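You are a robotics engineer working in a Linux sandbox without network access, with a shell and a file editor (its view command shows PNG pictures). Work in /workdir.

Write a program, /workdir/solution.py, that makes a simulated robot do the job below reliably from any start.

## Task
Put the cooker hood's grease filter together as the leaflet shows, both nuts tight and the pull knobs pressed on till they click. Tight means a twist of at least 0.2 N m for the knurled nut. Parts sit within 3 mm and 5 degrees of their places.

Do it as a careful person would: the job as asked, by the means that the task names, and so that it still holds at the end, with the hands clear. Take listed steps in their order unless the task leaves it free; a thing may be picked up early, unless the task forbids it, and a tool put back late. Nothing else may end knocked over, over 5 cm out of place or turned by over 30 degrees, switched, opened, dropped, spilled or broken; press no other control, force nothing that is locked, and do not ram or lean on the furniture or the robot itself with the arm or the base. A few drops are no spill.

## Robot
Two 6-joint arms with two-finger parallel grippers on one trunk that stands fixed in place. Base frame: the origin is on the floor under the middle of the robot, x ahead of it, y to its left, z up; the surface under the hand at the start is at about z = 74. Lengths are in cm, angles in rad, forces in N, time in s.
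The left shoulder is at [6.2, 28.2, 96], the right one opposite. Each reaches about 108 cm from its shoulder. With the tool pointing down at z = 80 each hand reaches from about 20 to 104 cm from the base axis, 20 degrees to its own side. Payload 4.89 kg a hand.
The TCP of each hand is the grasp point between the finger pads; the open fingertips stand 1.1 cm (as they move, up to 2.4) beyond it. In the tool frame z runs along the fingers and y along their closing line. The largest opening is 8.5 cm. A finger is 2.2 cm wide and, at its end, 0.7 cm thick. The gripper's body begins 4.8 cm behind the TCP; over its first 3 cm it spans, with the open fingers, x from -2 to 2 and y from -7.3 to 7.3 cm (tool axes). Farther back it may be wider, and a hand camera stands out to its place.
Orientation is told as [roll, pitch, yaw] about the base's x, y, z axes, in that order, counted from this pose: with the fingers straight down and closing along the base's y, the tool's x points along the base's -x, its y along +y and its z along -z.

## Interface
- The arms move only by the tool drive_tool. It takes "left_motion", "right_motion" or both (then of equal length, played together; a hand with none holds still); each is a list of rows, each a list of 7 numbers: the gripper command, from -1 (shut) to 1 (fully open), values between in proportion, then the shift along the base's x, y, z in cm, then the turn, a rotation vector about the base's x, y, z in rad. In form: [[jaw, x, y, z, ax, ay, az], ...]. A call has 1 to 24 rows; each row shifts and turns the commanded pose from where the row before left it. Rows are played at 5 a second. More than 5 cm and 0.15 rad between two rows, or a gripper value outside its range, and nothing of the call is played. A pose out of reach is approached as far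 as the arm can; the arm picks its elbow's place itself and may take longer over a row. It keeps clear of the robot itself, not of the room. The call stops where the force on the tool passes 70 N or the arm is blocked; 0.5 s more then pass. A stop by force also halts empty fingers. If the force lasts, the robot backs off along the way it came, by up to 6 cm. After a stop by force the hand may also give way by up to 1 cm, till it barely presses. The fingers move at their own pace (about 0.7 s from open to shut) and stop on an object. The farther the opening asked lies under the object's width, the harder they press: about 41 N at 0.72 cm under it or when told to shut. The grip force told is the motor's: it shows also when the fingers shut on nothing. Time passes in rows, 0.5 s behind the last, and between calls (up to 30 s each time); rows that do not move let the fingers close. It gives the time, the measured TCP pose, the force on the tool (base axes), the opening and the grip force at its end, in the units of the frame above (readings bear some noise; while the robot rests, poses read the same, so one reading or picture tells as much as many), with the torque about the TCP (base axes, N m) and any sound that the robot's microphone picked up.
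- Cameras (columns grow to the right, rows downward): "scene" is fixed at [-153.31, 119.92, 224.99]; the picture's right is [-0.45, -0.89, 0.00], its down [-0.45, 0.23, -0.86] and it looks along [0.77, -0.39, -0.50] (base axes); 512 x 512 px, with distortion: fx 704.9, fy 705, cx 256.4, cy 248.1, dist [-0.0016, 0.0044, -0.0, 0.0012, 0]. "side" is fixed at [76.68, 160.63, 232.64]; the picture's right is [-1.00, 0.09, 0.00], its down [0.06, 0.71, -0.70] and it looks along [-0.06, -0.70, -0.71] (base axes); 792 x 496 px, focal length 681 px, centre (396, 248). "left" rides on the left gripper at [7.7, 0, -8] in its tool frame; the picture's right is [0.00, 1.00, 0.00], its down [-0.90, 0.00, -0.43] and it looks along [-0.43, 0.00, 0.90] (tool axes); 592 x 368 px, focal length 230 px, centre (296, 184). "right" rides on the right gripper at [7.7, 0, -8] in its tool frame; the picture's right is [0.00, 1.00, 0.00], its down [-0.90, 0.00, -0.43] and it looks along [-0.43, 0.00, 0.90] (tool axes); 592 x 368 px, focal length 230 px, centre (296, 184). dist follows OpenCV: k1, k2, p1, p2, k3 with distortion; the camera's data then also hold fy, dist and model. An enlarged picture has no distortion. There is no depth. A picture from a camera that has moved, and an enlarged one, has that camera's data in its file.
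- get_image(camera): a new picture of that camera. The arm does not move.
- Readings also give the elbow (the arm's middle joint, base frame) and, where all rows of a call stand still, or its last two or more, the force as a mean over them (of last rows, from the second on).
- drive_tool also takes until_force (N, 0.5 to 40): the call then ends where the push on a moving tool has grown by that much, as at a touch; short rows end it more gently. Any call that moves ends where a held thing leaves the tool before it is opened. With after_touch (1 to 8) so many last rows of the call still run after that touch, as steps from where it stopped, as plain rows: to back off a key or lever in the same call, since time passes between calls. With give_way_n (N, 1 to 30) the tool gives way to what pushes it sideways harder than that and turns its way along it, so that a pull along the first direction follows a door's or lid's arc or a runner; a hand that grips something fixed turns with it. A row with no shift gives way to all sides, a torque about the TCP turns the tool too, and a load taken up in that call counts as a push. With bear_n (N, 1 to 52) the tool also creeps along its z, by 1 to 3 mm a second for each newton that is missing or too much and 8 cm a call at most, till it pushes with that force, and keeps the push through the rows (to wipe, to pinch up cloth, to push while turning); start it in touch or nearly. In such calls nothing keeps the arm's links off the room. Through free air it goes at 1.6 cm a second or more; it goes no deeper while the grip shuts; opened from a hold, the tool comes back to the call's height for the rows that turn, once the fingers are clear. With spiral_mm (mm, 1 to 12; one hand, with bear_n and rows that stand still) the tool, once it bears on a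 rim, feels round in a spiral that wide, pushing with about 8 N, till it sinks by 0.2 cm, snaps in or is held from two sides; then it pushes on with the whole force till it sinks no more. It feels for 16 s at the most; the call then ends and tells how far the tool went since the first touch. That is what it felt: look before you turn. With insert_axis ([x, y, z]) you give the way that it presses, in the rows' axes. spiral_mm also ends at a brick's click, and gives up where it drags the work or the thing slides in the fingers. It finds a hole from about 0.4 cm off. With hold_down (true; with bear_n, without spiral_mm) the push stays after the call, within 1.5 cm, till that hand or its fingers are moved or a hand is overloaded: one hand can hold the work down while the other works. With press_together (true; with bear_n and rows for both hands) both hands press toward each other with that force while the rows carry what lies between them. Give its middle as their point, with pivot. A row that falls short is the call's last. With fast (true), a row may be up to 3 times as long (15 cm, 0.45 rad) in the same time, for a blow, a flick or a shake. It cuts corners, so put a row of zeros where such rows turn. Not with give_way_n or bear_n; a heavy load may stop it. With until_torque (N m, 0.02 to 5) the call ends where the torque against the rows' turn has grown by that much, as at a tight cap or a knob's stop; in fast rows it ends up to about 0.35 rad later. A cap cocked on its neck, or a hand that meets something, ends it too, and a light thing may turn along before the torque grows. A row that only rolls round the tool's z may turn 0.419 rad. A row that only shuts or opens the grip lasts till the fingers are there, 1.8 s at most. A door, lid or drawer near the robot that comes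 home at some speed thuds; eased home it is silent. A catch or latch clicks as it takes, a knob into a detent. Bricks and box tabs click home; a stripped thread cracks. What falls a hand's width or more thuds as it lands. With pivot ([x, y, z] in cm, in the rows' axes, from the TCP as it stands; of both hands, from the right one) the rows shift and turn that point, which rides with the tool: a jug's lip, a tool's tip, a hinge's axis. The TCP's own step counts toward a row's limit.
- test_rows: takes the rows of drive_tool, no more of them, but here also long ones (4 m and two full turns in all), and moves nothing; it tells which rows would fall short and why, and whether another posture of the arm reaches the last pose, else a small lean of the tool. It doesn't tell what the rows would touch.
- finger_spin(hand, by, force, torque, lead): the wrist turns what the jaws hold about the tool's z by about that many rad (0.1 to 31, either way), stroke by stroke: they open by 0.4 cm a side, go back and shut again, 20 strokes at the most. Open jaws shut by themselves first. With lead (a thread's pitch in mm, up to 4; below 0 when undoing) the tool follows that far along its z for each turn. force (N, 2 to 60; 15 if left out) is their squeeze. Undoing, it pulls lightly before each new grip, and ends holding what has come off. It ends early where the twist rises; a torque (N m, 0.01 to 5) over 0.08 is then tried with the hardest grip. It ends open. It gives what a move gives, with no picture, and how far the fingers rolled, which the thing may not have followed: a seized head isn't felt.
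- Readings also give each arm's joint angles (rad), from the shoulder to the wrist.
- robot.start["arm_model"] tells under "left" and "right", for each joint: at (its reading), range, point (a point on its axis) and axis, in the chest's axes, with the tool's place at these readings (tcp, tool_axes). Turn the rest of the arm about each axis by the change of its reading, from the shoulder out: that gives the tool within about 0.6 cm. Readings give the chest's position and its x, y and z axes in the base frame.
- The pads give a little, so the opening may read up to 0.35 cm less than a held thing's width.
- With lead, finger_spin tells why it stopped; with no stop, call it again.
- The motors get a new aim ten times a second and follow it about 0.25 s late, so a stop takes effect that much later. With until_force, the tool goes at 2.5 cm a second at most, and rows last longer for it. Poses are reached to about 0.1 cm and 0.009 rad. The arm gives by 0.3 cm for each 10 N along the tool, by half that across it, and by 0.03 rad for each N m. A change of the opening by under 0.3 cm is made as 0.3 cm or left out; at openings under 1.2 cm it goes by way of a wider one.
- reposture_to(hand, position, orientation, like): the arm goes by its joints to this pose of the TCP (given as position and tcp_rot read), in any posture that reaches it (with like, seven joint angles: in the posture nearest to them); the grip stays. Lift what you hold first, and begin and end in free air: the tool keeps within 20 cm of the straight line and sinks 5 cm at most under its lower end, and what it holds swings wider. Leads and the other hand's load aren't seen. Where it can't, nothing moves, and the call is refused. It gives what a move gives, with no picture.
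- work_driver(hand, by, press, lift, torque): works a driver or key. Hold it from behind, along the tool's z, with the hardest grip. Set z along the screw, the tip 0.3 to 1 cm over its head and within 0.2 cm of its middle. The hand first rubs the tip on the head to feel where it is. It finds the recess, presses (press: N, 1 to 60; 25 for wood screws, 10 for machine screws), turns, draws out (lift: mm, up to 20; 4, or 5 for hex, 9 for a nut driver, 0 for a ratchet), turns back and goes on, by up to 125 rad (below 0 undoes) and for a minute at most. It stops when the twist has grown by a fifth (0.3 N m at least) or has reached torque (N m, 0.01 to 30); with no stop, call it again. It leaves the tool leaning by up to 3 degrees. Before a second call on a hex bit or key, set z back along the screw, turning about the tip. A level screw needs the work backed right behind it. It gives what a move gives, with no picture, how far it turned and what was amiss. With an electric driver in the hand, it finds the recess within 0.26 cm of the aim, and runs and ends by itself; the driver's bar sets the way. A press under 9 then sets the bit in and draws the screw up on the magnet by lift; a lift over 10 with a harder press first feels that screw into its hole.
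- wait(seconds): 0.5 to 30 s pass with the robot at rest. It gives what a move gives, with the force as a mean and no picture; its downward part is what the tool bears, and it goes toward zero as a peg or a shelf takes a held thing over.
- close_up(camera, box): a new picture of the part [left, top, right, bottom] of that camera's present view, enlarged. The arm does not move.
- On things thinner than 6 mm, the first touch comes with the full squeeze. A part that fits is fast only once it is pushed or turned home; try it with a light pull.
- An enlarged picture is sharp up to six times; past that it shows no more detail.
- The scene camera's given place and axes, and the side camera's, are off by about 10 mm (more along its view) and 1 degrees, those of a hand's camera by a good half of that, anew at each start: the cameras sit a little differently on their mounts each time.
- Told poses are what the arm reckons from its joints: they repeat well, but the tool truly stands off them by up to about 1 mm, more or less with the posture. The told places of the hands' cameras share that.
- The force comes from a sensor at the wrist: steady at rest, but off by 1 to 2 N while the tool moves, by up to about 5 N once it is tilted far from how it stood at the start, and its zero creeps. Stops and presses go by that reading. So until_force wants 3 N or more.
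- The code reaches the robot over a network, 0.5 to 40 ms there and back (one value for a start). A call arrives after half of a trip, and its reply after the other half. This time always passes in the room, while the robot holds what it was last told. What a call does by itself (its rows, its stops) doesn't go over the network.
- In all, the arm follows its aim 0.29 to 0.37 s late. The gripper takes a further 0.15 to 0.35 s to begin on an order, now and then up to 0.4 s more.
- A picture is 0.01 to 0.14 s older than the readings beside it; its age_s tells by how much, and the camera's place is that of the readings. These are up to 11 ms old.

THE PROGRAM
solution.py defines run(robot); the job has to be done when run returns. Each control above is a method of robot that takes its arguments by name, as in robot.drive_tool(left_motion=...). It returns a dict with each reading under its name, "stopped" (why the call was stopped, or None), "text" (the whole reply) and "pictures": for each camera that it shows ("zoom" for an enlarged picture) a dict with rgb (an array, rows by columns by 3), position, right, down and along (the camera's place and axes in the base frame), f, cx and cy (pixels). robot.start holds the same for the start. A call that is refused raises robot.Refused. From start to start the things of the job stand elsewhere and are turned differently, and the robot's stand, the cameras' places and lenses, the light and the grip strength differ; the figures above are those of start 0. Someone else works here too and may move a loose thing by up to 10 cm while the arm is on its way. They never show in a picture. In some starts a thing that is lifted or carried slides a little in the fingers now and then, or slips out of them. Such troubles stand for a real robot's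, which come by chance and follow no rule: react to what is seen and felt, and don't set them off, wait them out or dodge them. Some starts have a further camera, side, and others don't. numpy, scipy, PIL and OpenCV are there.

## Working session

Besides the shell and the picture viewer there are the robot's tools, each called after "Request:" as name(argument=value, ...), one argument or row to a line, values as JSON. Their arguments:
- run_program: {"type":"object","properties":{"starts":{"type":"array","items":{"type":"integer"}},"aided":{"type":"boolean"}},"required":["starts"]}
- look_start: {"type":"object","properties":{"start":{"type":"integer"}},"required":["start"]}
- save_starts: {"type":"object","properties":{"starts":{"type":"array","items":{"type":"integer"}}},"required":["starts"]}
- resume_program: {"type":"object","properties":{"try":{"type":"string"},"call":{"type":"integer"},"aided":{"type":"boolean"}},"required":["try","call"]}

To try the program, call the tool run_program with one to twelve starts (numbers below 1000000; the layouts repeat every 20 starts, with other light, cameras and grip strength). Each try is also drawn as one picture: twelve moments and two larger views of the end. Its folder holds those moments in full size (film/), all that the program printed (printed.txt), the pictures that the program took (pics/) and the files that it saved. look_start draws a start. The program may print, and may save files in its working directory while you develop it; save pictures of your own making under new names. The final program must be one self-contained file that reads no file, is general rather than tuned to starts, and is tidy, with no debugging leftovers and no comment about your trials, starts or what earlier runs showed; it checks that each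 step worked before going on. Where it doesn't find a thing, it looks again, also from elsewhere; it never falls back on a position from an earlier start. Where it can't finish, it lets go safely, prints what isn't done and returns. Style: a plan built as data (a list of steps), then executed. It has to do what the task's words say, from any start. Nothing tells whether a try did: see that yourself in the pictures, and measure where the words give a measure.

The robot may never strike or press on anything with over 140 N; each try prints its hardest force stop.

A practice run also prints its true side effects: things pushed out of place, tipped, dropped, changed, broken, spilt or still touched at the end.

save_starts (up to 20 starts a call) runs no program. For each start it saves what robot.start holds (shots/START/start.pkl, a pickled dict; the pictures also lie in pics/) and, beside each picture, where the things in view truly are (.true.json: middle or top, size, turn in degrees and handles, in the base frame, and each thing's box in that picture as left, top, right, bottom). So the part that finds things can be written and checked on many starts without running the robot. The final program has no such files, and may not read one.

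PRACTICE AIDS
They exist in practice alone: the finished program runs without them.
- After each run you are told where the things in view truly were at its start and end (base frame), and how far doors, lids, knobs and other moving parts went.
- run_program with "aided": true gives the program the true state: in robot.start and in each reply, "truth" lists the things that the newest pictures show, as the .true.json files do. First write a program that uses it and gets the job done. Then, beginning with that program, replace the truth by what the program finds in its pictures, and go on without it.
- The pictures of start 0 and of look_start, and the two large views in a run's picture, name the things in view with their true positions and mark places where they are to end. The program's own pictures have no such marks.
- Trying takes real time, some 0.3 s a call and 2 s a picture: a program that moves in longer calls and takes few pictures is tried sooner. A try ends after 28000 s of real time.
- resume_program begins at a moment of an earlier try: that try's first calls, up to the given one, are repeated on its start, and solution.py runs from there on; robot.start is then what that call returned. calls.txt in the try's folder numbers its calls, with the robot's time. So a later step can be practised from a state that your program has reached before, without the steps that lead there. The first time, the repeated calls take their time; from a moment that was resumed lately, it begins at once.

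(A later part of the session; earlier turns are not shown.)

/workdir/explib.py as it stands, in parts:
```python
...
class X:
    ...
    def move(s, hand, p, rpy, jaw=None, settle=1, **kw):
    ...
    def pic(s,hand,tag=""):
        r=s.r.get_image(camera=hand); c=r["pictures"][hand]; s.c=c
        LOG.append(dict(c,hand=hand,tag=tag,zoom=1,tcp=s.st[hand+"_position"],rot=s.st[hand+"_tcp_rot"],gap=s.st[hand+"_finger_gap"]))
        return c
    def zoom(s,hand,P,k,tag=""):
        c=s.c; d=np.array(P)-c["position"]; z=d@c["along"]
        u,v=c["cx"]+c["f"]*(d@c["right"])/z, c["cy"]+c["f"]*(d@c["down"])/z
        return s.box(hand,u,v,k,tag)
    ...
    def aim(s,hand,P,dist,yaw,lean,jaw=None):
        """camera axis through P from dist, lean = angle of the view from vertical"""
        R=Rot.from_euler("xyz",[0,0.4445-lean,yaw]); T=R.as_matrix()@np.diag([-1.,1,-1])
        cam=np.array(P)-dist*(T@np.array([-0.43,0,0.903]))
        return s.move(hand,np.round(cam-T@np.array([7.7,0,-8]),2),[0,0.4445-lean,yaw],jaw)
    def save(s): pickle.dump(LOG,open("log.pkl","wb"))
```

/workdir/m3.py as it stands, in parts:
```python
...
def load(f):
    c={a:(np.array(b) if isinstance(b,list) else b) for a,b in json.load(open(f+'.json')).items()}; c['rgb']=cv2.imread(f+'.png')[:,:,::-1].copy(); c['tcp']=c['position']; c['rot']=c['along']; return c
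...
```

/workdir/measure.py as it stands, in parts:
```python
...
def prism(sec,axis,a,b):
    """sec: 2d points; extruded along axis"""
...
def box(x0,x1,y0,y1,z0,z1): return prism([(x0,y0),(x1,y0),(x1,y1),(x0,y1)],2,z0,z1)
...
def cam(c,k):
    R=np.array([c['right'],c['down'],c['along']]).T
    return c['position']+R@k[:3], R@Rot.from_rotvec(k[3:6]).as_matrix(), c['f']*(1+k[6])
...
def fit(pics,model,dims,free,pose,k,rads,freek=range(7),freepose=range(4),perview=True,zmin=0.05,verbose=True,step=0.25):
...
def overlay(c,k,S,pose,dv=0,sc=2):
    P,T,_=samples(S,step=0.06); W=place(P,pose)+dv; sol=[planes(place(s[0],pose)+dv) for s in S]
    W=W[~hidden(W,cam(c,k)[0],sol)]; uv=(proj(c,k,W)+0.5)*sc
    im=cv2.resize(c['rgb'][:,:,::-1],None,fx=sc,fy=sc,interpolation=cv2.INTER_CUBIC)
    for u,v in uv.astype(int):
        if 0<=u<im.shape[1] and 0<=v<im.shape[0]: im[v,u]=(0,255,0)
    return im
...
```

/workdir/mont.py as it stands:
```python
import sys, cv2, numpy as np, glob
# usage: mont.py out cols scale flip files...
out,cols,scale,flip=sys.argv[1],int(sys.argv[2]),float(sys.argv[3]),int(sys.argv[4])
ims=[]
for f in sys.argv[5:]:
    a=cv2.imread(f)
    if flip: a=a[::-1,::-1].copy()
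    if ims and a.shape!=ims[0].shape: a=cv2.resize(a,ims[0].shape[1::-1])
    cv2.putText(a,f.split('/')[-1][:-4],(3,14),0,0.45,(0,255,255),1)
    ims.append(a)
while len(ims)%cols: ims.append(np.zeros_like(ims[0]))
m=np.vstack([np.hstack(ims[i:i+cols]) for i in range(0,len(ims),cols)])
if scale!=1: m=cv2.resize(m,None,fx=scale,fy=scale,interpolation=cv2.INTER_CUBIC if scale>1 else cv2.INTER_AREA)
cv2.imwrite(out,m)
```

View /workdir/tmp/a.png

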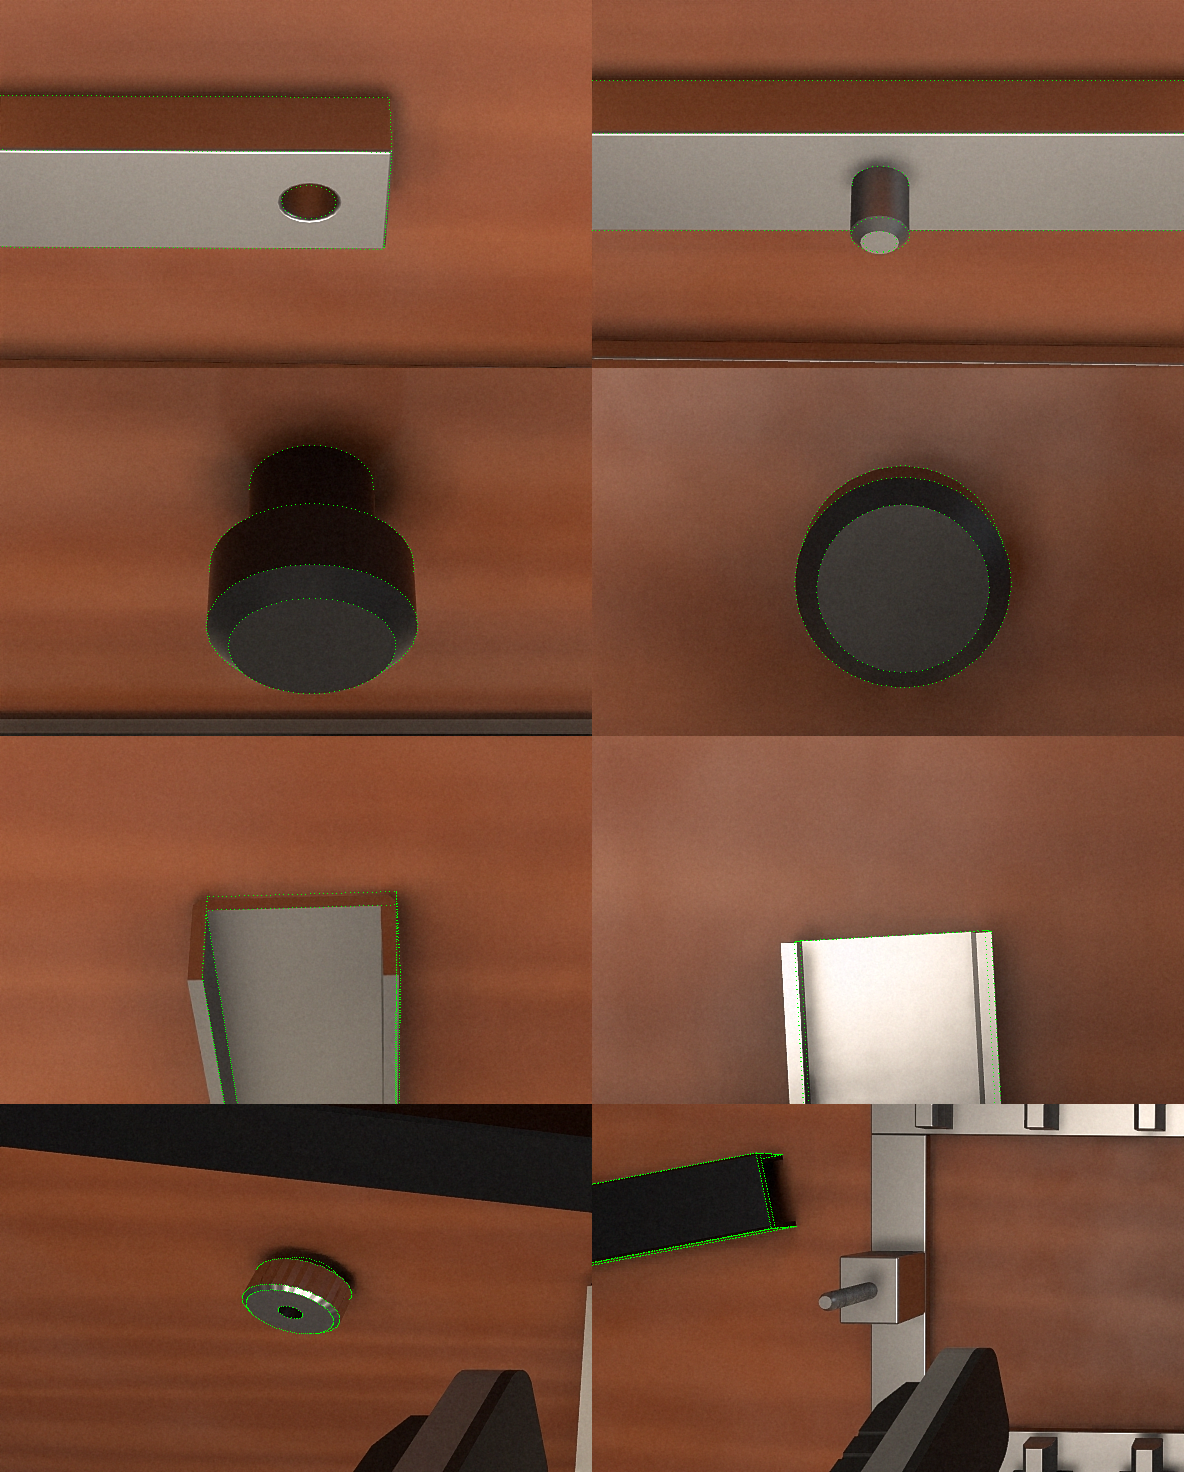

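```bash
cd /workdir
cat explib.py > solution.py; cat >> solution.py <<'E'
def run(robot):
    x=X(robot)
    x.move("left",[50,57,90],[0,0,0])
    for g in (1,0.3,-0.35,-1):
        x.move("left",[50,57,90],[0,0,0],g,settle=6); x.pic("left","finger")
        gap=x.st["left_finger_gap"]
        for s in (-1,1): x.box("left",296+s*gap*11,262,3.2,"finger")
    for g in (1,0.3,0,-0.2,-0.35,-0.6,-1):
        x.move("left",[50,55,77.2],[0,0,0],g,settle=6)
        st=robot.drive_tool(left_motion=[[g,0,0,-0.1,0,0,0]]*24,until_force=4)
        print("touch",g,st["stopped"],st["left_position"],st["left_ft_force"],st["left_finger_gap"],st["t"]); x.st=st
    x.move("left",[50,55,95],[0,0,0],1)
    x.move("left",[62,20,100],[0,0,0],1)
    x.move("right",[62,-12,103],[0,0,0],1)
    x.move("right",[62,-10,103],[0,-1.0,1.57],1)
    x.pic("right","grip")
    x.move("left",[62,20,100],[0,0,1.57],1); x.pic("right","grip")
    x.move("left",[62,20,100],[0,0,1.57],-0.2,settle=6); x.pic("right","grip"); x.zoom("right",[62,20,101],3,"grip")
    x.move("left",[62,45,100],[0,0,0],1)
    x.move("right",[72,-22,103],[0,0,0],1)
    for P,yaw,lean,dist in [([92.6,-12.1,74.7],0,0.9,19),([89,-37.4,74.7],0,1.0,20),([89,-37.4,74.7],0,0.3,19),([89,-37.4,74.7],1,0.6,19)]:
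        x.aim("right",P,dist,yaw,lean); x.pic("right","nut"); x.zoom("right",P,6,"nut")
    x.move("right",[90,-30,95],[0,-0.6,1.3]); x.pic("right","leaflet")
    x.move("right",[75,-10,100],[0,-0.3,0.5]); x.pic("right","leaflet")
    for yaw,lean,dist,off in [(0,0.44,27,[2,0,0]),(1.5,0.2,28,[0,4,0]),(-0.8,0.3,30,[2,-2,0]),(-1.5,0.6,26,[0,-4,0])]:
        x.aim("right",np.array([72.6,5,75])+off,dist,yaw,lean); x.pic("right","frame")
    x.save()
E
```

```text
(no output)
```

Request:
run_program(
  starts=[0],
)

```text
start 0: the program ran to its end; ended at 100 s after 67 calls; force stops 0; side effects: none; picture: runs/005_start0/film.png
truly, at the start (base frame, cm): filter frame middle [72.6, 5.0, 76.4], turned -90.0 degrees; grease trough middle [62.2, 24.6, 74.7], turned -97.0 degrees; grease trough middle [54.8, 37.7, 74.7], turned 12.0 degrees; grease trough middle [66.0, 42.6, 74.7], turned 129.0 degrees; grease trough middle [79.8, 24.4, 74.7], turned -89.0 degrees; grease trough middle [81.4, 35.2, 74.7], turned -87.0 degrees; grease trough middle [66.1, 54.6, 74.7], turned -109.0 degrees; baffle middle [70.5, -20.7, 74.7], turned -169.0 degrees; baffle middle [71.9, -41.9, 74.7], turned -32.0 degrees; baffle middle [62.5, -30.1, 74.7], turned 174.0 degrees; baffle middle [85.6, -8.0, 74.7], turned 170.0 degrees; baffle middle [82.2, -29.1, 74.7], turned -10.0 degrees; clamp bar middle [58.4, -4.9, 75.0], turned -89.0 degrees; knurled nut middle [92.6, -12.1, 74.7], turned 148.0 degrees; pull knob middle [86.3, 17.0, 75.4], turned -85.0 degrees; knurled nut middle [89.0, -37.4, 74.7], turned -46.0 degrees
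truly, at the end (base frame, cm): filter frame middle [72.6, 5.0, 76.4], turned -90.0 degrees; grease trough middle [62.2, 24.6, 74.7], turned -97.0 degrees; grease trough middle [54.8, 37.7, 74.7], turned 12.0 degrees; grease trough middle [66.0, 42.6, 74.7], turned 129.0 degrees; grease trough middle [79.8, 24.4, 74.7], turned -89.0 degrees; grease trough middle [81.4, 35.2, 74.7], turned -87.0 degrees; grease trough middle [66.1, 54.6, 74.7], turned -109.0 degrees; baffle middle [70.5, -20.7, 74.7], turned -169.0 degrees; baffle middle [71.9, -41.9, 74.7], turned -32.0 degrees; baffle middle [62.5, -30.1, 74.7], turned 174.0 degrees; baffle middle [85.6, -8.0, 74.7], turned 170.0 degrees; baffle middle [82.2, -29.1, 74.7], turned -10.0 degrees; clamp bar middle [58.4, -4.9, 75.0], turned -89.0 degrees; knurled nut middle [92.6, -12.1, 74.7], turned 148.0 degrees; pull knob middle [86.3, 17.0, 75.4], turned -85.0 degrees; knurled nut middle [89.0, -37.4, 74.7], turned -46.0 degrees
the commanded pose now lies on the row's line, as far along as the tool got [49.99, 55.0, 76.43] [-0.2, 0.3, 0.9] 1.77 47.0
move [50, 55, 77.2] [0, 0, 0] -> None [50.0, 55.01, 77.18] [-0.003, -0.005, 0.0] 0.0 [-0.3, -0.2, 0.1]
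touch -1 stopped in row 11 (left hand): the force on the tool changed by as much as was asked; the commanded pose now lies on the row's line, as far along as the tool got [49.98, 55.0, 76.41] [0.0, -0.5, 0.7] 0.0 51.9
move [50, 55, 95] [0, 0, 0] -> None [49.98, 54.96, 95.0] [0.001, 0.002, 0.0] 8.53 [-0.5, -0.4, 0.1]
move [62, 20, 100] [0, 0, 0] -> None [61.97, 19.9, 99.98] [0.001, 0.002, 0.0] 8.53 [-0.3, -0.3, 0.2]
move [62, -12, 103] [0, 0, 0] -> None [61.96, -11.97, 102.96] [0.0, 0.0, 0.0] 8.53 [-0.5, -1.7, 0.9]
move [62, -10, 103] [0, -1.0, 1.57] -> None [62.04, -10.08, 103.01] [-0.005, -1.002, 1.573] 8.53 [-2.6, -3.2, -0.5]
move [62, 20, 100] [0, 0, 1.57] -> None [61.98, 19.95, 99.98] [-0.004, 0.002, 1.569] 8.53 [-0.1, -0.3, 0.1]
move [62, 20, 100] [0, 0, 1.57] -> None [62.02, 20.02, 99.99] [0.005, -0.002, 1.567] 3.36 [-0.1, -0.5, 0.0]
move [62, 45, 100] [0, 0, 0] -> None [62.0, 45.01, 99.98] [-0.003, 0.004, 0.007] 8.53 [-0.4, -0.9, 1.0]
move [72, -22, 103] [0, 0, 0] -> None [71.93, -22.0, 102.99] [-0.002, 0.0, -0.002] 8.53 [-0.1, 0.5, 0.0]
move [ 88.15 -12.1   82.72] [0, -0.4555, 0] -> None [88.22, -12.16, 82.68] [0.003, -0.45, 0.0] 8.53 [0.2, -0.7, -0.2]
move [ 82.93 -37.4   82.77] [0, -0.5555, 0] -> None [82.92, -37.44, 82.78] [0.0, -0.557, 0.003] 8.53 [0.1, 0.1, 0.4]
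move [ 89.85 -37.4   83.83] [0, 0.14450000000000002, 0] -> None [89.85, -37.33, 83.77] [0.0, 0.14, 0.002] 8.53 [0.1, 0.1, 0.0]
move [ 87.98 -38.98  83.67] [0, -0.15549999999999997, 1] -> None [88.0, -39.06, 83.72] [0.002, -0.152, 0.993] 8.53 [-0.1, -0.3, 0.1]
move [90, -30, 95] [0, -0.6, 1.3] -> None [89.99, -29.92, 95.0] [-0.01, -0.599, 1.302] 8.53 [-1.2, -1.2, -0.9]
move [75, -10, 100] [0, -0.3, 0.5] -> None [75.05, -10.0, 100.02] [0.005, -0.304, 0.501] 8.53 [0.1, -1.2, 0.2]
move [70.76  5.   91.4 ] [0, 0.004500000000000004, 0] -> None [70.66, 4.99, 91.36] [0.0, 0.005, 0.002] 8.53 [0.1, -0.6, 0.5]
move [72.6   8.97 92.82] [0, 0.2445, 1.5] -> None [72.69, 8.97, 92.74] [0.0, 0.247, 1.5] 8.53 [0.8, 0.7, -0.1]
move [72.93  4.72 94.64] [0, 0.14450000000000002, -0.8] -> None [72.9, 4.71, 94.66] [0.002, 0.141, -0.805] 8.53 [0.2, -0.5, 0.3]
move [72.19  6.82 89.75] [0, -0.15549999999999997, -1.5] -> None [72.14, 6.81, 89.71] [0.0, -0.153, -1.494] 8.53 [0.4, 0.9, -0.3]
```

```bash
cd /workdir; grep touch runs/005_start0/printed.txt | sed 's/(left.*got//'; python3 - <<'E'
import pickle, cv2, numpy as np
L=pickle.load(open('runs/005_start0/log.pkl','rb'))
import os; os.makedirs('tmp/d5',exist_ok=True)
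for i,c in enumerate(L):
    cv2.imwrite(f'tmp/d5/{i:02d}.png',(255*(c['rgb'][:,:,::-1]/255)**0.7).astype(np.uint8))
print([(i,c['tag'],c['zoom']) for i,c in enumerate(L)])
E
python3 mont.py tmp/a.png 3 0.9 0 tmp/d5/{01,02,07,08,10,12,13,14,15,17,19,21,23,24,25}.png
```

```text
touch 1 stopped in row 24  [50.05, 55.08, 75.08] [0.1, -0.4, 1.2] 8.53 21.4
touch 0.3 stopped in row 15  [49.97, 54.97, 76.0] [-0.4, -1.1, 1.1] 5.51 27.1
touch 0 stopped in row 13  [50.0, 55.04, 76.23] [-0.3, -0.8, 1.0] 4.23 32.3
touch -0.2 stopped in row 12  [50.0, 55.01, 76.29] [-0.3, -0.3, 1.7] 3.45 37.4
touch -0.35 stopped in row 11  [50.01, 55.02, 76.36] [0.1, -0.5, 0.8] 2.75 42.3
touch -0.6 stopped in row 11  [49.99, 55.0, 76.43] [-0.2, 0.3, 0.9] 1.77 47.0
touch -1 stopped in row 11  [49.98, 55.0, 76.41] [0.0, -0.5, 0.7] 0.0 51.9
[(0, 'finger', 1), (1, 'finger', 3.2), (2, 'finger', 3.2), (3, 'finger', 1), (4, 'finger', 3.2), (5, 'finger', 3.2), (6, 'finger', 1), (7, 'finger', 3.2), (8, 'finger', 3.2), (9, 'finger', 1), (10, 'finger', 3.2), (11, 'finger', 3.2), (12, 'grip', 1), (13, 'grip', 1), (14, 'grip', 1), (15, 'grip', 3), (16, 'nut', 1), (17, 'nut', 6), (18, 'nut', 1), (19, 'nut', 6), (20, 'nut', 1), (21, 'nut', 6), (22, 'nut', 1), (23, 'nut', 6), (24, 'leaflet', 1), (25, 'leaflet', 1), (26, 'frame', 1), (27, 'frame', 1), (28, 'frame', 1), (29, 'frame', 1)]
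```

View /workdir/tmp/a.png

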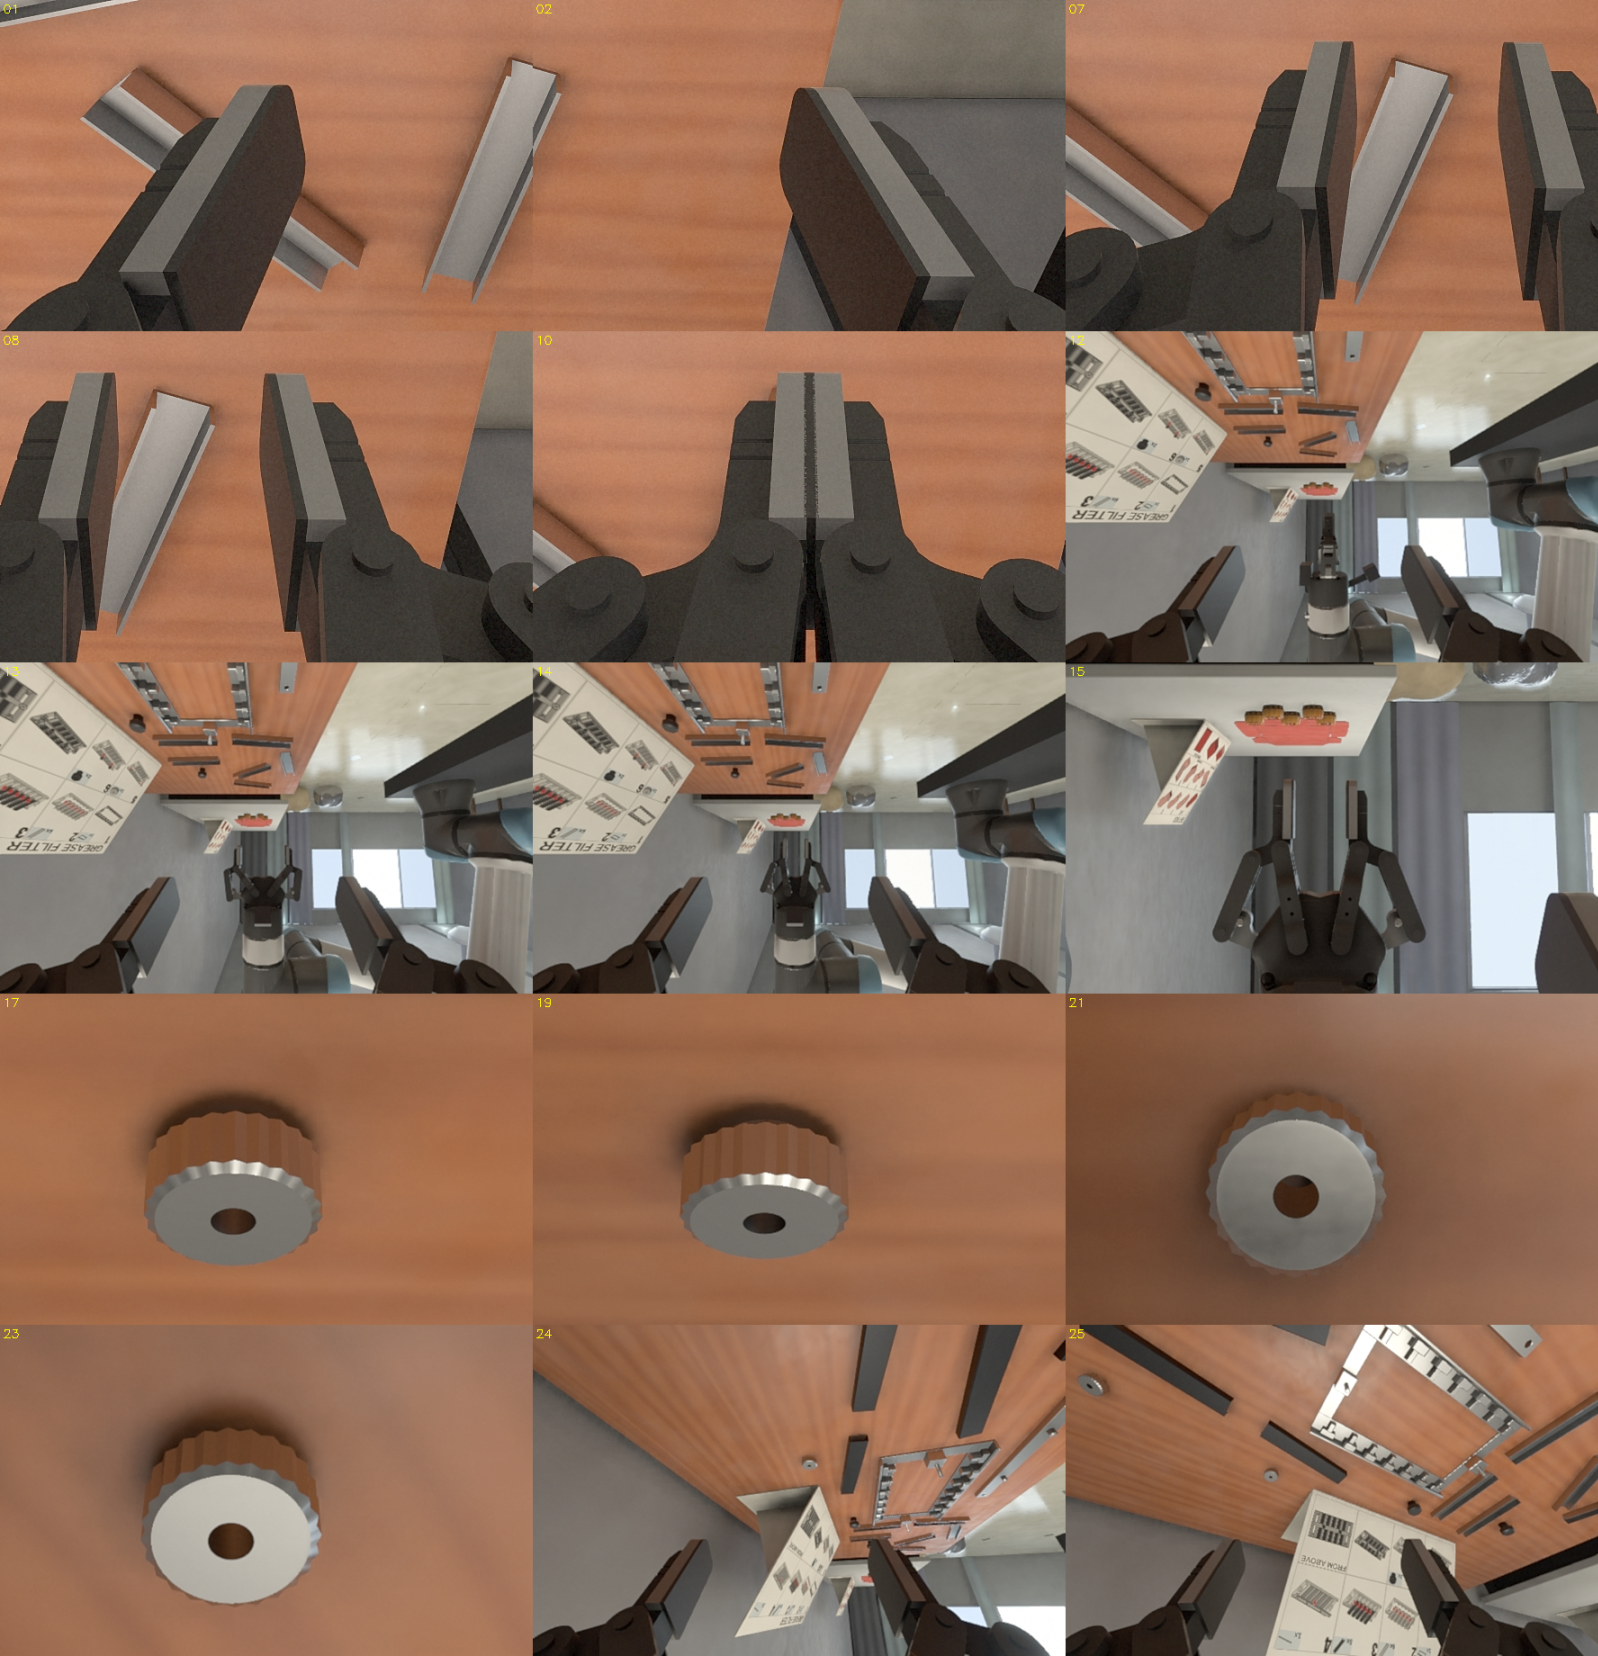

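```bash
cd /workdir; cat > m4.py <<'E'
from measure import *
import measure, json
np.set_printoptions(suppress=True,linewidth=150,precision=2)
L=pickle.load(open('runs/005_start0/log.pkl','rb'))
d,pose,kl=pickle.load(open('tmp/m3.pkl','rb'))
_,pr,kr,_=fit(L[26:30],frame,d,[],pose,np.zeros(7),[1,0.8,0.6,0.5,0.4,0.3,0.2,0.15],freek=range(6),perview=False,step=0.3,zmin=0.2,verbose=False)
print(np.round(pr*10,2),np.round(kr*100,2)); print(np.round(pose*10,2))
pickle.dump(kr,open('tmp/kr.pkl','wb'))
def ray(c,k,u,v):
    p,R,f=cam(c,k); r=R@np.array([(u-c['cx']+.5)/f,(v-c['cy']+.5)/f,1]); return p,r/np.linalg.norm(r)
def tri(*rays):
    A=sum(np.eye(3)-np.outer(r,r) for p,r in rays); b=sum((np.eye(3)-np.outer(r,r))@p for p,r in rays); X=np.linalg.solve(A,b)
    return X,[round(float(np.linalg.norm(np.cross(X-p,r))),2) for p,r in rays]
def onplane(c,k,u,v,ax,val):
    p,r=ray(c,k,u,v); return p+r*(val-p[ax])/r[ax]
def load(f):
    c={a:(np.array(b) if isinstance(b,list) else b) for a,b in json.load(open(f+'.json')).items()}; return c
c2=load('runs/002_start0/pics/003_left')
f2=lambda x,y:(591-x/1.6,367-y/1.6)
m=lambda x,y,col,row:((x-533*col)/0.9,(y-331.2*row)/0.9)
print('bottom right',onplane(c2,kl,*f2(557,438),2,74),onplane(L[24],kr,*m(820,1487,1,4),2,74))
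print('bottom left',onplane(c2,kl,*f2(146,440),2,74))
print('top right',tri(ray(c2,kl,*f2(573,126)),ray(L[24],kr,*m(737,1636,1,4))))
print('top left',tri(ray(c2,kl,*f2(82,124)),ray(L[24],kr,*m(807,1609,1,4))))
print('prop foot',onplane(L[24],kr,*m(737,1496,1,4),2,74))
# gripper outline in picture 15 (plane y=20)
for n,(x,y) in dict(tipLo=(1281,779),tipLi=(1293,779),tipRi=(1347,780),tipRo=(1359,780),backL=(1274,795),backL2=(1272,838),kn=(1243,855),elbowL=(1212,930),elbowR=(1426,932),body=(1252,950)).items():
    print(n,onplane(L[15],kr,*m(x,y,2,2),1,19)-[62.02,20,100])
for n,(x,y) in dict(tip=(1326,514),camlo=(1372,564),camout=(1379,574),camhi=(1368,580),con=(1299,565),con2=(1299,584),wr=(1305,618),fl=(1310,600),fl2=(1347,600)).items():
    print(n,onplane(L[12],kr,*m(x,y,2,1),1,19.9)-[61.97,19.9,100])
for n,(x,y) in dict(tipL=(235,845),tipR=(291,846),kL=(224,868),eL=(226,897),eR=(300,898),kR=(302,870)).items():
    print(n,onplane(L[13],kr,*m(x,y,0,2),1,19.)-[61.97,19.9,100])
# pads in tool frame
def pads(d,gap):
    tip=d['a']+np.sqrt(5.715**2-(gap/2-0.55)**2); w=d['w']; c=d['c']
    sec=[(-w,tip-d['l']),(w,tip-d['l']),(w,tip-c),(w-0.3*c,tip-0.3*c),(w-c,tip),(-w+c,tip),(-w+0.3*c,tip-0.3*c),(-w,tip-c)]
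    return [prism(sec,1,*sorted((s*(gap/2+d['g']),s*(gap/2+d['t'])))) for s in(-1,1)]
Q=[]
for c in L[:12]:
    R=Rot.from_euler('xyz',c['rot']).as_matrix()@np.diag([-1,1,-1])
    Q.append(dict(c,position=R.T@(c['position']-c['tcp']),right=R.T@c['right'],down=R.T@c['down'],along=R.T@c['along']))
measure.fingermask=lambda c,uv:np.zeros(len(uv),bool)
ims=[]
for ids in ((1,2),(4,5),(7,8),(10,)):
    gap=Q[ids[0]]['gap']
    D=dict(a=-3.28,w=1.1,c=0.3,l=3.75,g=0,t=0.7)
    b,p,_,_=fit([Q[i] for i in ids],lambda d:pads(d,gap),D,['l','g','t','c'],[0,0,0,0],kl,[0.3,0.2,0.15,0.1,0.08],freek=[],freepose=[0,1,2],perview=False,zmin=-9,verbose=False,step=0.08)
    print(gap,{a:round(float(v),3) for a,v in b.items()},np.round(p*10,2),Q[ids[0]]['position']); ims.append(overlay(Q[ids[0]],kl,pads(b,gap),p,0,1))
cv2.imwrite('tmp/a.png',np.vstack([np.hstack(ims[:2]),np.hstack(ims[2:])]))
E
python3 m4.py
```

```text
[725.29  50.05 740.07  -0.06] [ 34.63 -31.    50.94  -0.3    1.26  -0.18   0.  ]
[725.35  49.68 739.88  -0.11]
bottom right [92.63 -3.92 74.  ] [92.39 -2.08 74.  ]
bottom left [92.49 38.72 74.  ]
top right (array([106.86,  -3.57, 100.54]), [0.06, 0.06])
top left (array([105.83,  37.8 ,  98.64]), [2.25, 2.25])
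prop foot [111.72  -2.96  74.  ]
tipLo [ 2.43 -1.   -2.36]
tipLi [ 1.66 -1.   -2.37]
tipRi [-1.79 -1.   -2.31]
tipRo [-2.56 -1.   -2.31]
backL [ 2.86 -1.   -1.34]
backL2 [ 2.95 -1.    1.37]
kn [ 4.76 -1.    2.43]
elbowL [ 6.58 -1.    7.01]
elbowR [-6.69 -1.    7.13]
body [ 4.09 -1.    8.21]
tip [ 0.46  0.   -0.98]
camlo [-8.3   0.    8.44]
camout [-9.58  0.   10.26]
camhi [-7.49  0.   11.35]
con [5.5  0.   8.63]
con2 [ 5.42  0.   12.06]
wr [ 4.2   0.   18.02]
fl [ 3.33  0.   14.89]
fl2 [-3.52  0.   14.9 ]
tipL [ 5.19 -0.9  -1.  ]
tipR [-5.46 -0.9  -0.84]
kL [ 7.16 -0.9   3.3 ]
eL [ 6.65 -0.9   8.56]
eR [-7.01 -0.9   8.74]
kR [-7.48 -0.9   3.65]
8.53 {'a': -3.28, 'w': 1.1, 'c': 0.58, 'l': 3.542, 'g': -0.417, 't': 0.021} [ 8.79 -0.67 -8.19  0.  ] [ 7.71  0.   -7.98]
5.51 {'a': -3.28, 'w': 1.1, 'c': 0.754, 'l': 3.269, 'g': -0.358, 't': 0.063} [ 11.91  -0.71 -12.73   0.  ] [ 7.7   0.   -7.99]
2.73 {'a': -3.28, 'w': 1.1, 'c': 0.317, 'l': 3.706, 'g': 0.005, 't': 0.667} [-0.09 -0.47 -0.08  0.  ] [ 7.7   0.01 -8.  ]
0.0 {'a': -3.28, 'w': 1.1, 'c': 0.025, 'l': 3.428, 'g': 0.0, 't': 0.501} [-0.31  0.54 -2.8   0.  ] [ 7.7   0.04 -8.  ]
```

View /workdir/tmp/a.png

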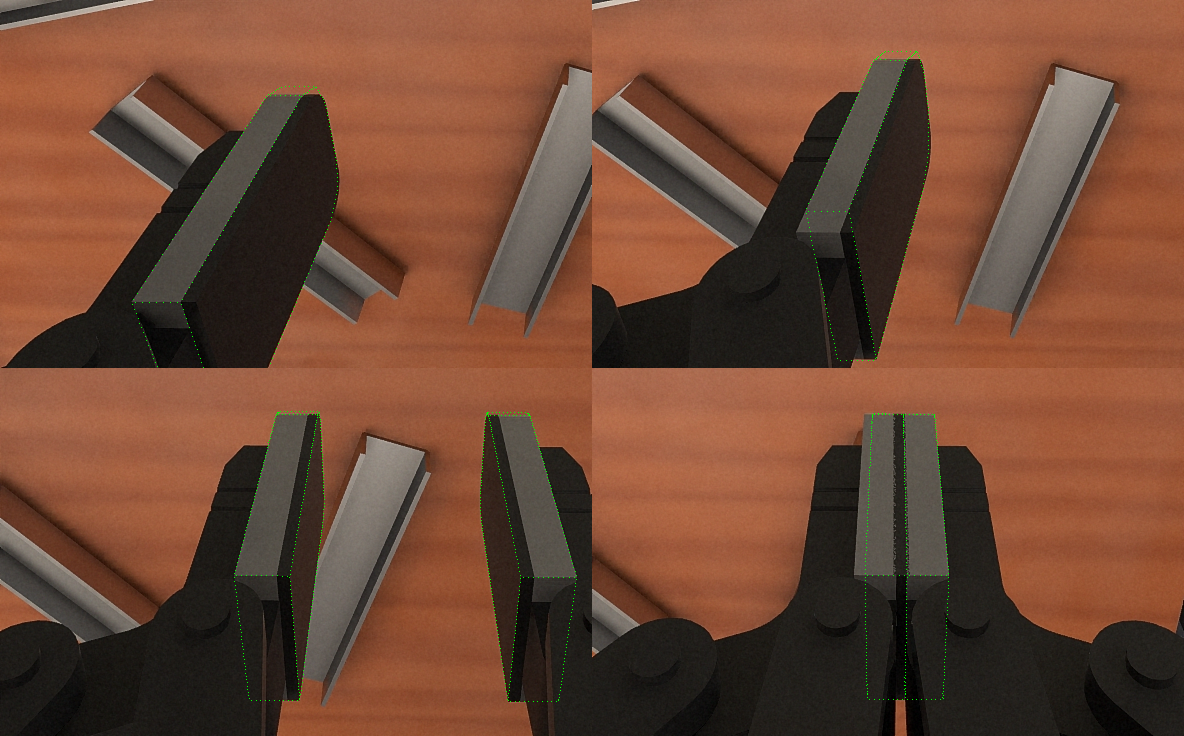

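```bash
cd /workdir
cat explib.py > solution.py; cat >> solution.py <<'E'
def short(st,h): return (st["stopped"],st["t"],st[h+"_position"],st[h+"_tcp_rot"],"F",st[h+"_ft_force"],"M",st[h+"_moment"],st[h+"_finger_gap"],st[h+"_grip_force"])
KNOWN=set()
def extra(st):
    return [l for l in st["text"].split("\n") if not l.startswith(("left_","right_","chest","t:","left joints","right joints"))]
class Y(X):
    def __init__(s,robot):
        X.__init__(s,robot)
        s.cmd={h:[np.array(robot.start[h+"_position"],float),Rot.from_euler("xyz",robot.start[h+"_tcp_rot"])] for h in("left","right")}
    def go(s,h,p,rpy,jaw=None,settle=1,step=4,**kw):
        if jaw is not None: s.jaw[h]=jaw
        p0,R0=s.cmd[h]; R1=Rot.from_euler("xyz",rpy); rv=(R1*R0.inv()).as_rotvec(); d=np.array(p)-p0
        n=int(max(np.linalg.norm(d)/step,np.linalg.norm(rv)/0.14))+1
        rows=[[s.jaw[h],*(d/n),*(rv/n)]]*n+[[s.jaw[h],0,0,0,0,0,0]]*settle
        for i in range(0,len(rows),24):
            s.st=s.r.drive_tool(**{h+"_motion":[list(map(float,r)) for r in rows[i:i+24]]},**kw)
        s.cmd[h]=[np.array(p,float),R1]
        if s.st["stopped"] or kw.get("bear_n"): s.cmd[h][0]=np.array(s.st[h+"_position"])
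        print("go",np.round(p,2),np.round(rpy,3),short(s.st,h),extra(s.st))
    def sync(s,h): s.cmd[h]=[np.array(s.st[h+"_position"],float),Rot.from_euler("xyz",s.st[h+"_tcp_rot"])]
    def campose(s,h):
        c=s.pic(h); R=np.array([c["right"],c["down"],c["along"]]).T
        a=np.arcsin(0.43); M=np.array([[0,1,0],[-np.cos(a),0,-np.sin(a)],[-np.sin(a),0,np.cos(a)]]).T
        T=R@M.T; print("   cam says",np.round(c["position"]-T@[7.7,0,-8],3),np.round(Rot.from_matrix(T@np.diag([-1,1,-1])).as_euler("xyz"),4))
def run(robot):
    x=Y(robot); h="right"
    x.go("left",[60,45,100],[0,0,0])
    for i in range(2):
        x.go(h,[58.39,-4.96,85],[0,0,1.577],0); x.campose(h)
        x.st=robot.wait(seconds=1); print(short(x.st,h)); x.campose(h)
        x.go(h,[58.39,-4.96,85],[0,0,1.577],0); x.campose(h)
        x.go(h,[58.39,-4.96,85.5],[0,0,1.577],0); x.campose(h)
    x.go(h,[58.39,-4.96,76.55],[0,0,1.577],0,step=2)
    x.go(h,[58.39,-4.96,76.55],[0,0,1.577],-1,settle=5); x.pic(h)
    x.go(h,[58.39,-4.96,83],[0,0,1.577],step=2,settle=3)
    x.go(h,[72.535,4.99,83],[0,0,1.56],settle=3); x.campose(h)
    x.go(h,[72.535,4.99,81.8],[0,0,1.56],settle=3); x.campose(h)
    x.go(h,[72.535,4.99,78.6],[0,0,1.56],step=0.2,until_force=5); x.pic(h)
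    x.go(h,x.cmd[h][0],[0,0,1.56],-0.3,settle=3)
    x.go(h,[72.535,4.99,90],[0,0,1.56]); x.pic(h)
    x.go(h,[80,-37.4,90],[0,0,0],0.1)
    x.go(h,[89.0,-37.4,80],[0,0,0],0.1); x.pic(h)
    x.go(h,[89.0,-37.4,76.85],[0,0,0],step=1)
    x.go(h,[89.0,-37.4,76.85],[0,0,0],-1,settle=5); x.pic(h); x.box(h,296,200,4)
    x.go(h,[89.0,-37.4,85],[0,0,0],settle=3)
    S=[72.535-13.5*0.011,4.99-13.5]
    x.go(h,[*S,85],[0,0,0]); x.pic(h); x.box(h,296,190,4)
    x.go(h,[*S,82.3],[0,0,0]); x.pic(h); x.box(h,296,190,4)
    x.go(h,[*S,80.5],[0,0,0],step=0.1,until_force=4); x.pic(h); x.box(h,296,190,4)
    for i in range(4):
        x.st=robot.finger_spin(hand=h,by=31,lead=1.0,torque=0.3); print(short(x.st,h),extra(x.st)); x.pic(h); x.box(h,296,190,4)
    x.save()
E
```

```text
(no output)
```

Request:
run_program(
  starts=[0],
)

```text
start 0: the program ran to its end; ended at 244 s after 59 calls; force stops 0; side effects: none; picture: runs/006_start0/film.png
truly, at the start (base frame, cm): filter frame middle [72.6, 5.0, 76.4], turned -90.0 degrees; grease trough middle [62.2, 24.6, 74.7], turned -97.0 degrees; grease trough middle [54.8, 37.7, 74.7], turned 12.0 degrees; grease trough middle [66.0, 42.6, 74.7], turned 129.0 degrees; grease trough middle [79.8, 24.4, 74.7], turned -89.0 degrees; grease trough middle [81.4, 35.2, 74.7], turned -87.0 degrees; grease trough middle [66.1, 54.6, 74.7], turned -109.0 degrees; baffle middle [70.5, -20.7, 74.7], turned -169.0 degrees; baffle middle [71.9, -41.9, 74.7], turned -32.0 degrees; baffle middle [62.5, -30.1, 74.7], turned 174.0 degrees; baffle middle [85.6, -8.0, 74.7], turned 170.0 degrees; baffle middle [82.2, -29.1, 74.7], turned -10.0 degrees; clamp bar middle [58.4, -4.9, 75.0], turned -89.0 degrees; knurled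 nut middle [92.6, -12.1, 74.7], turned 148.0 degrees; pull knob middle [86.3, 17.0, 75.4], turned -85.0 degrees; knurled nut middle [89.0, -37.4, 74.7], turned -46.0 degrees
truly, at the end (base frame, cm): filter frame middle [73.0, 5.0, 76.4], turned -94.0 degrees; grease trough middle [62.2, 24.6, 74.7], turned -97.0 degrees; grease trough middle [54.8, 37.7, 74.7], turned 12.0 degrees; grease trough middle [66.0, 42.6, 74.7], turned 129.0 degrees; grease trough middle [79.8, 24.4, 74.7], turned -89.0 degrees; grease trough middle [81.4, 35.2, 74.7], turned -87.0 degrees; grease trough middle [66.1, 54.6, 74.7], turned -109.0 degrees; baffle middle [70.5, -20.7, 74.7], turned -169.0 degrees; baffle middle [71.9, -41.9, 74.7], turned -32.0 degrees; baffle middle [62.5, -30.1, 74.7], turned 174.0 degrees; baffle middle [85.6, -8.0, 74.7], turned 170.0 degrees; baffle middle [82.2, -29.1, 74.7], turned -10.0 degrees; clamp bar middle [52.6, -3.6, 75.0], turned -84.0 degrees; knurled nut middle [92.6, -12.1, 74.7], turned 148.0 degrees; pull knob middle [86.3, 17.0, 75.4], turned -85.0 degrees; knurled nut middle [72.1, -8.5, 78.2], turned -49.0 degrees
.95, 89.94], [0.0, 0.002, 1.557], 'F', [-0.1, 0.1, -0.3], 'M', [0.0, -0.01, 0.0], 2.99, 0.0) []
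go [ 80.  -37.4  90. ] [0 0 0] (None, 36.3, [80.0, -37.4, 89.95], [0.002, 0.002, 0.002], 'F', [0.2, 0.4, -0.1], 'M', [-0.04, 0.03, 0.0], 4.67, 0.0) []
go [ 89.  -37.4  80. ] [0 0 0] (None, 38.1, [88.97, -37.39, 79.85], [0.0, 0.002, 0.003], 'F', [0.9, -0.3, 0.3], 'M', [0.04, 0.11, 0.0], 4.67, 0.0) []
go [ 89.   -37.4   76.85] [0 0 0] (None, 39.8, [88.99, -37.39, 76.8], [0.0, 0.002, 0.002], 'F', [-0.4, -0.8, 0.2], 'M', [0.12, -0.06, 0.01], 4.67, 0.1) []
go [ 89.   -37.4   76.85] [0 0 0] (None, 42.4, [88.99, -37.39, 76.81], [0.0, 0.0, 0.002], 'F', [-0.8, -0.7, 0.2], 'M', [0.1, -0.11, 0.0], 2.52, 41.3) []
go [ 89.  -37.4  85. ] [0 0 0] (None, 44.4, [88.98, -37.4, 84.93], [0.0, 0.0, 0.002], 'F', [0.3, -0.1, -0.7], 'M', [0.02, 0.05, -0.02], 2.52, 40.8) []
go [72.39 -8.51 85.  ] [0 0 0] (None, 47.1, [72.37, -8.46, 84.94], [0.002, 0.0, 0.002], 'F', [0.3, -0.6, -0.6], 'M', [0.09, 0.05, 0.01], 2.52, 40.6) []
go [72.39 -8.51 82.3 ] [0 0 0] (None, 48.3, [72.34, -8.52, 82.2], [0.002, 0.0, 0.002], 'F', [0.2, 0.3, -0.2], 'M', [-0.05, 0.02, 0.02], 2.52, 41.2) []
go [72.39 -8.51 80.5 ] [0 0 0] ("stopped in row 16 (right hand): the force on the tool changed by as much as was asked; the commanded pose now lies on the row's line, as far along as the tool got", 52.1, [72.35, -8.46, 80.85], [0.002, 0.002, 0.002], 'F', [0.3, -0.4, 0.2], 'M', [0.1, 0.06, 0.0], 2.52, 40.6) ["stopped in row 16 (right hand): the force on the tool changed by as much as was asked; the commanded pose now lies on the row's line, as far along as the tool got"]
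(None, 120.1, [72.4, -8.5, 80.6], [0.002, 0.001, -2.258], 'F', [1.0, -0.4, 0.0], 'M', [0.06, 0.15, 0.01], 3.8, 0.1) ['fingers rolled: 17.977', 'strokes: 7']
(None, 185.4, [72.45, -8.47, 80.42], [0.004, 0.016, -2.426], 'F', [0.3, -0.3, -0.4], 'M', [0.03, 0.06, 0.01], 3.8, 0.1) ['fingers rolled: 15.882', 'strokes: 6']
('the twist at the wrist rose to the torque asked for', 230.8, [72.37, -8.56, 80.39], [0.014, -0.005, -0.196], 'F', [-0.1, -0.4, 0.1], 'M', [0.05, 0.0, 0.01], 3.89, 0.1) ['fingers rolled: 3.578', 'strokes: 5', 'stopped: the twist at the wrist rose to the torque asked for']
('the twist at the wrist rose to the torque asked for', 243.6, [72.35, -8.56, 80.39], [0.009, -0.005, -0.209], 'F', [-0.6, -0.2, -0.4], 'M', [0.03, -0.07, 0.0], 3.89, 0.0) ['fingers rolled: 0.0', 'strokes: 2', 'stopped: the twist at the wrist rose to the torque asked for']
```

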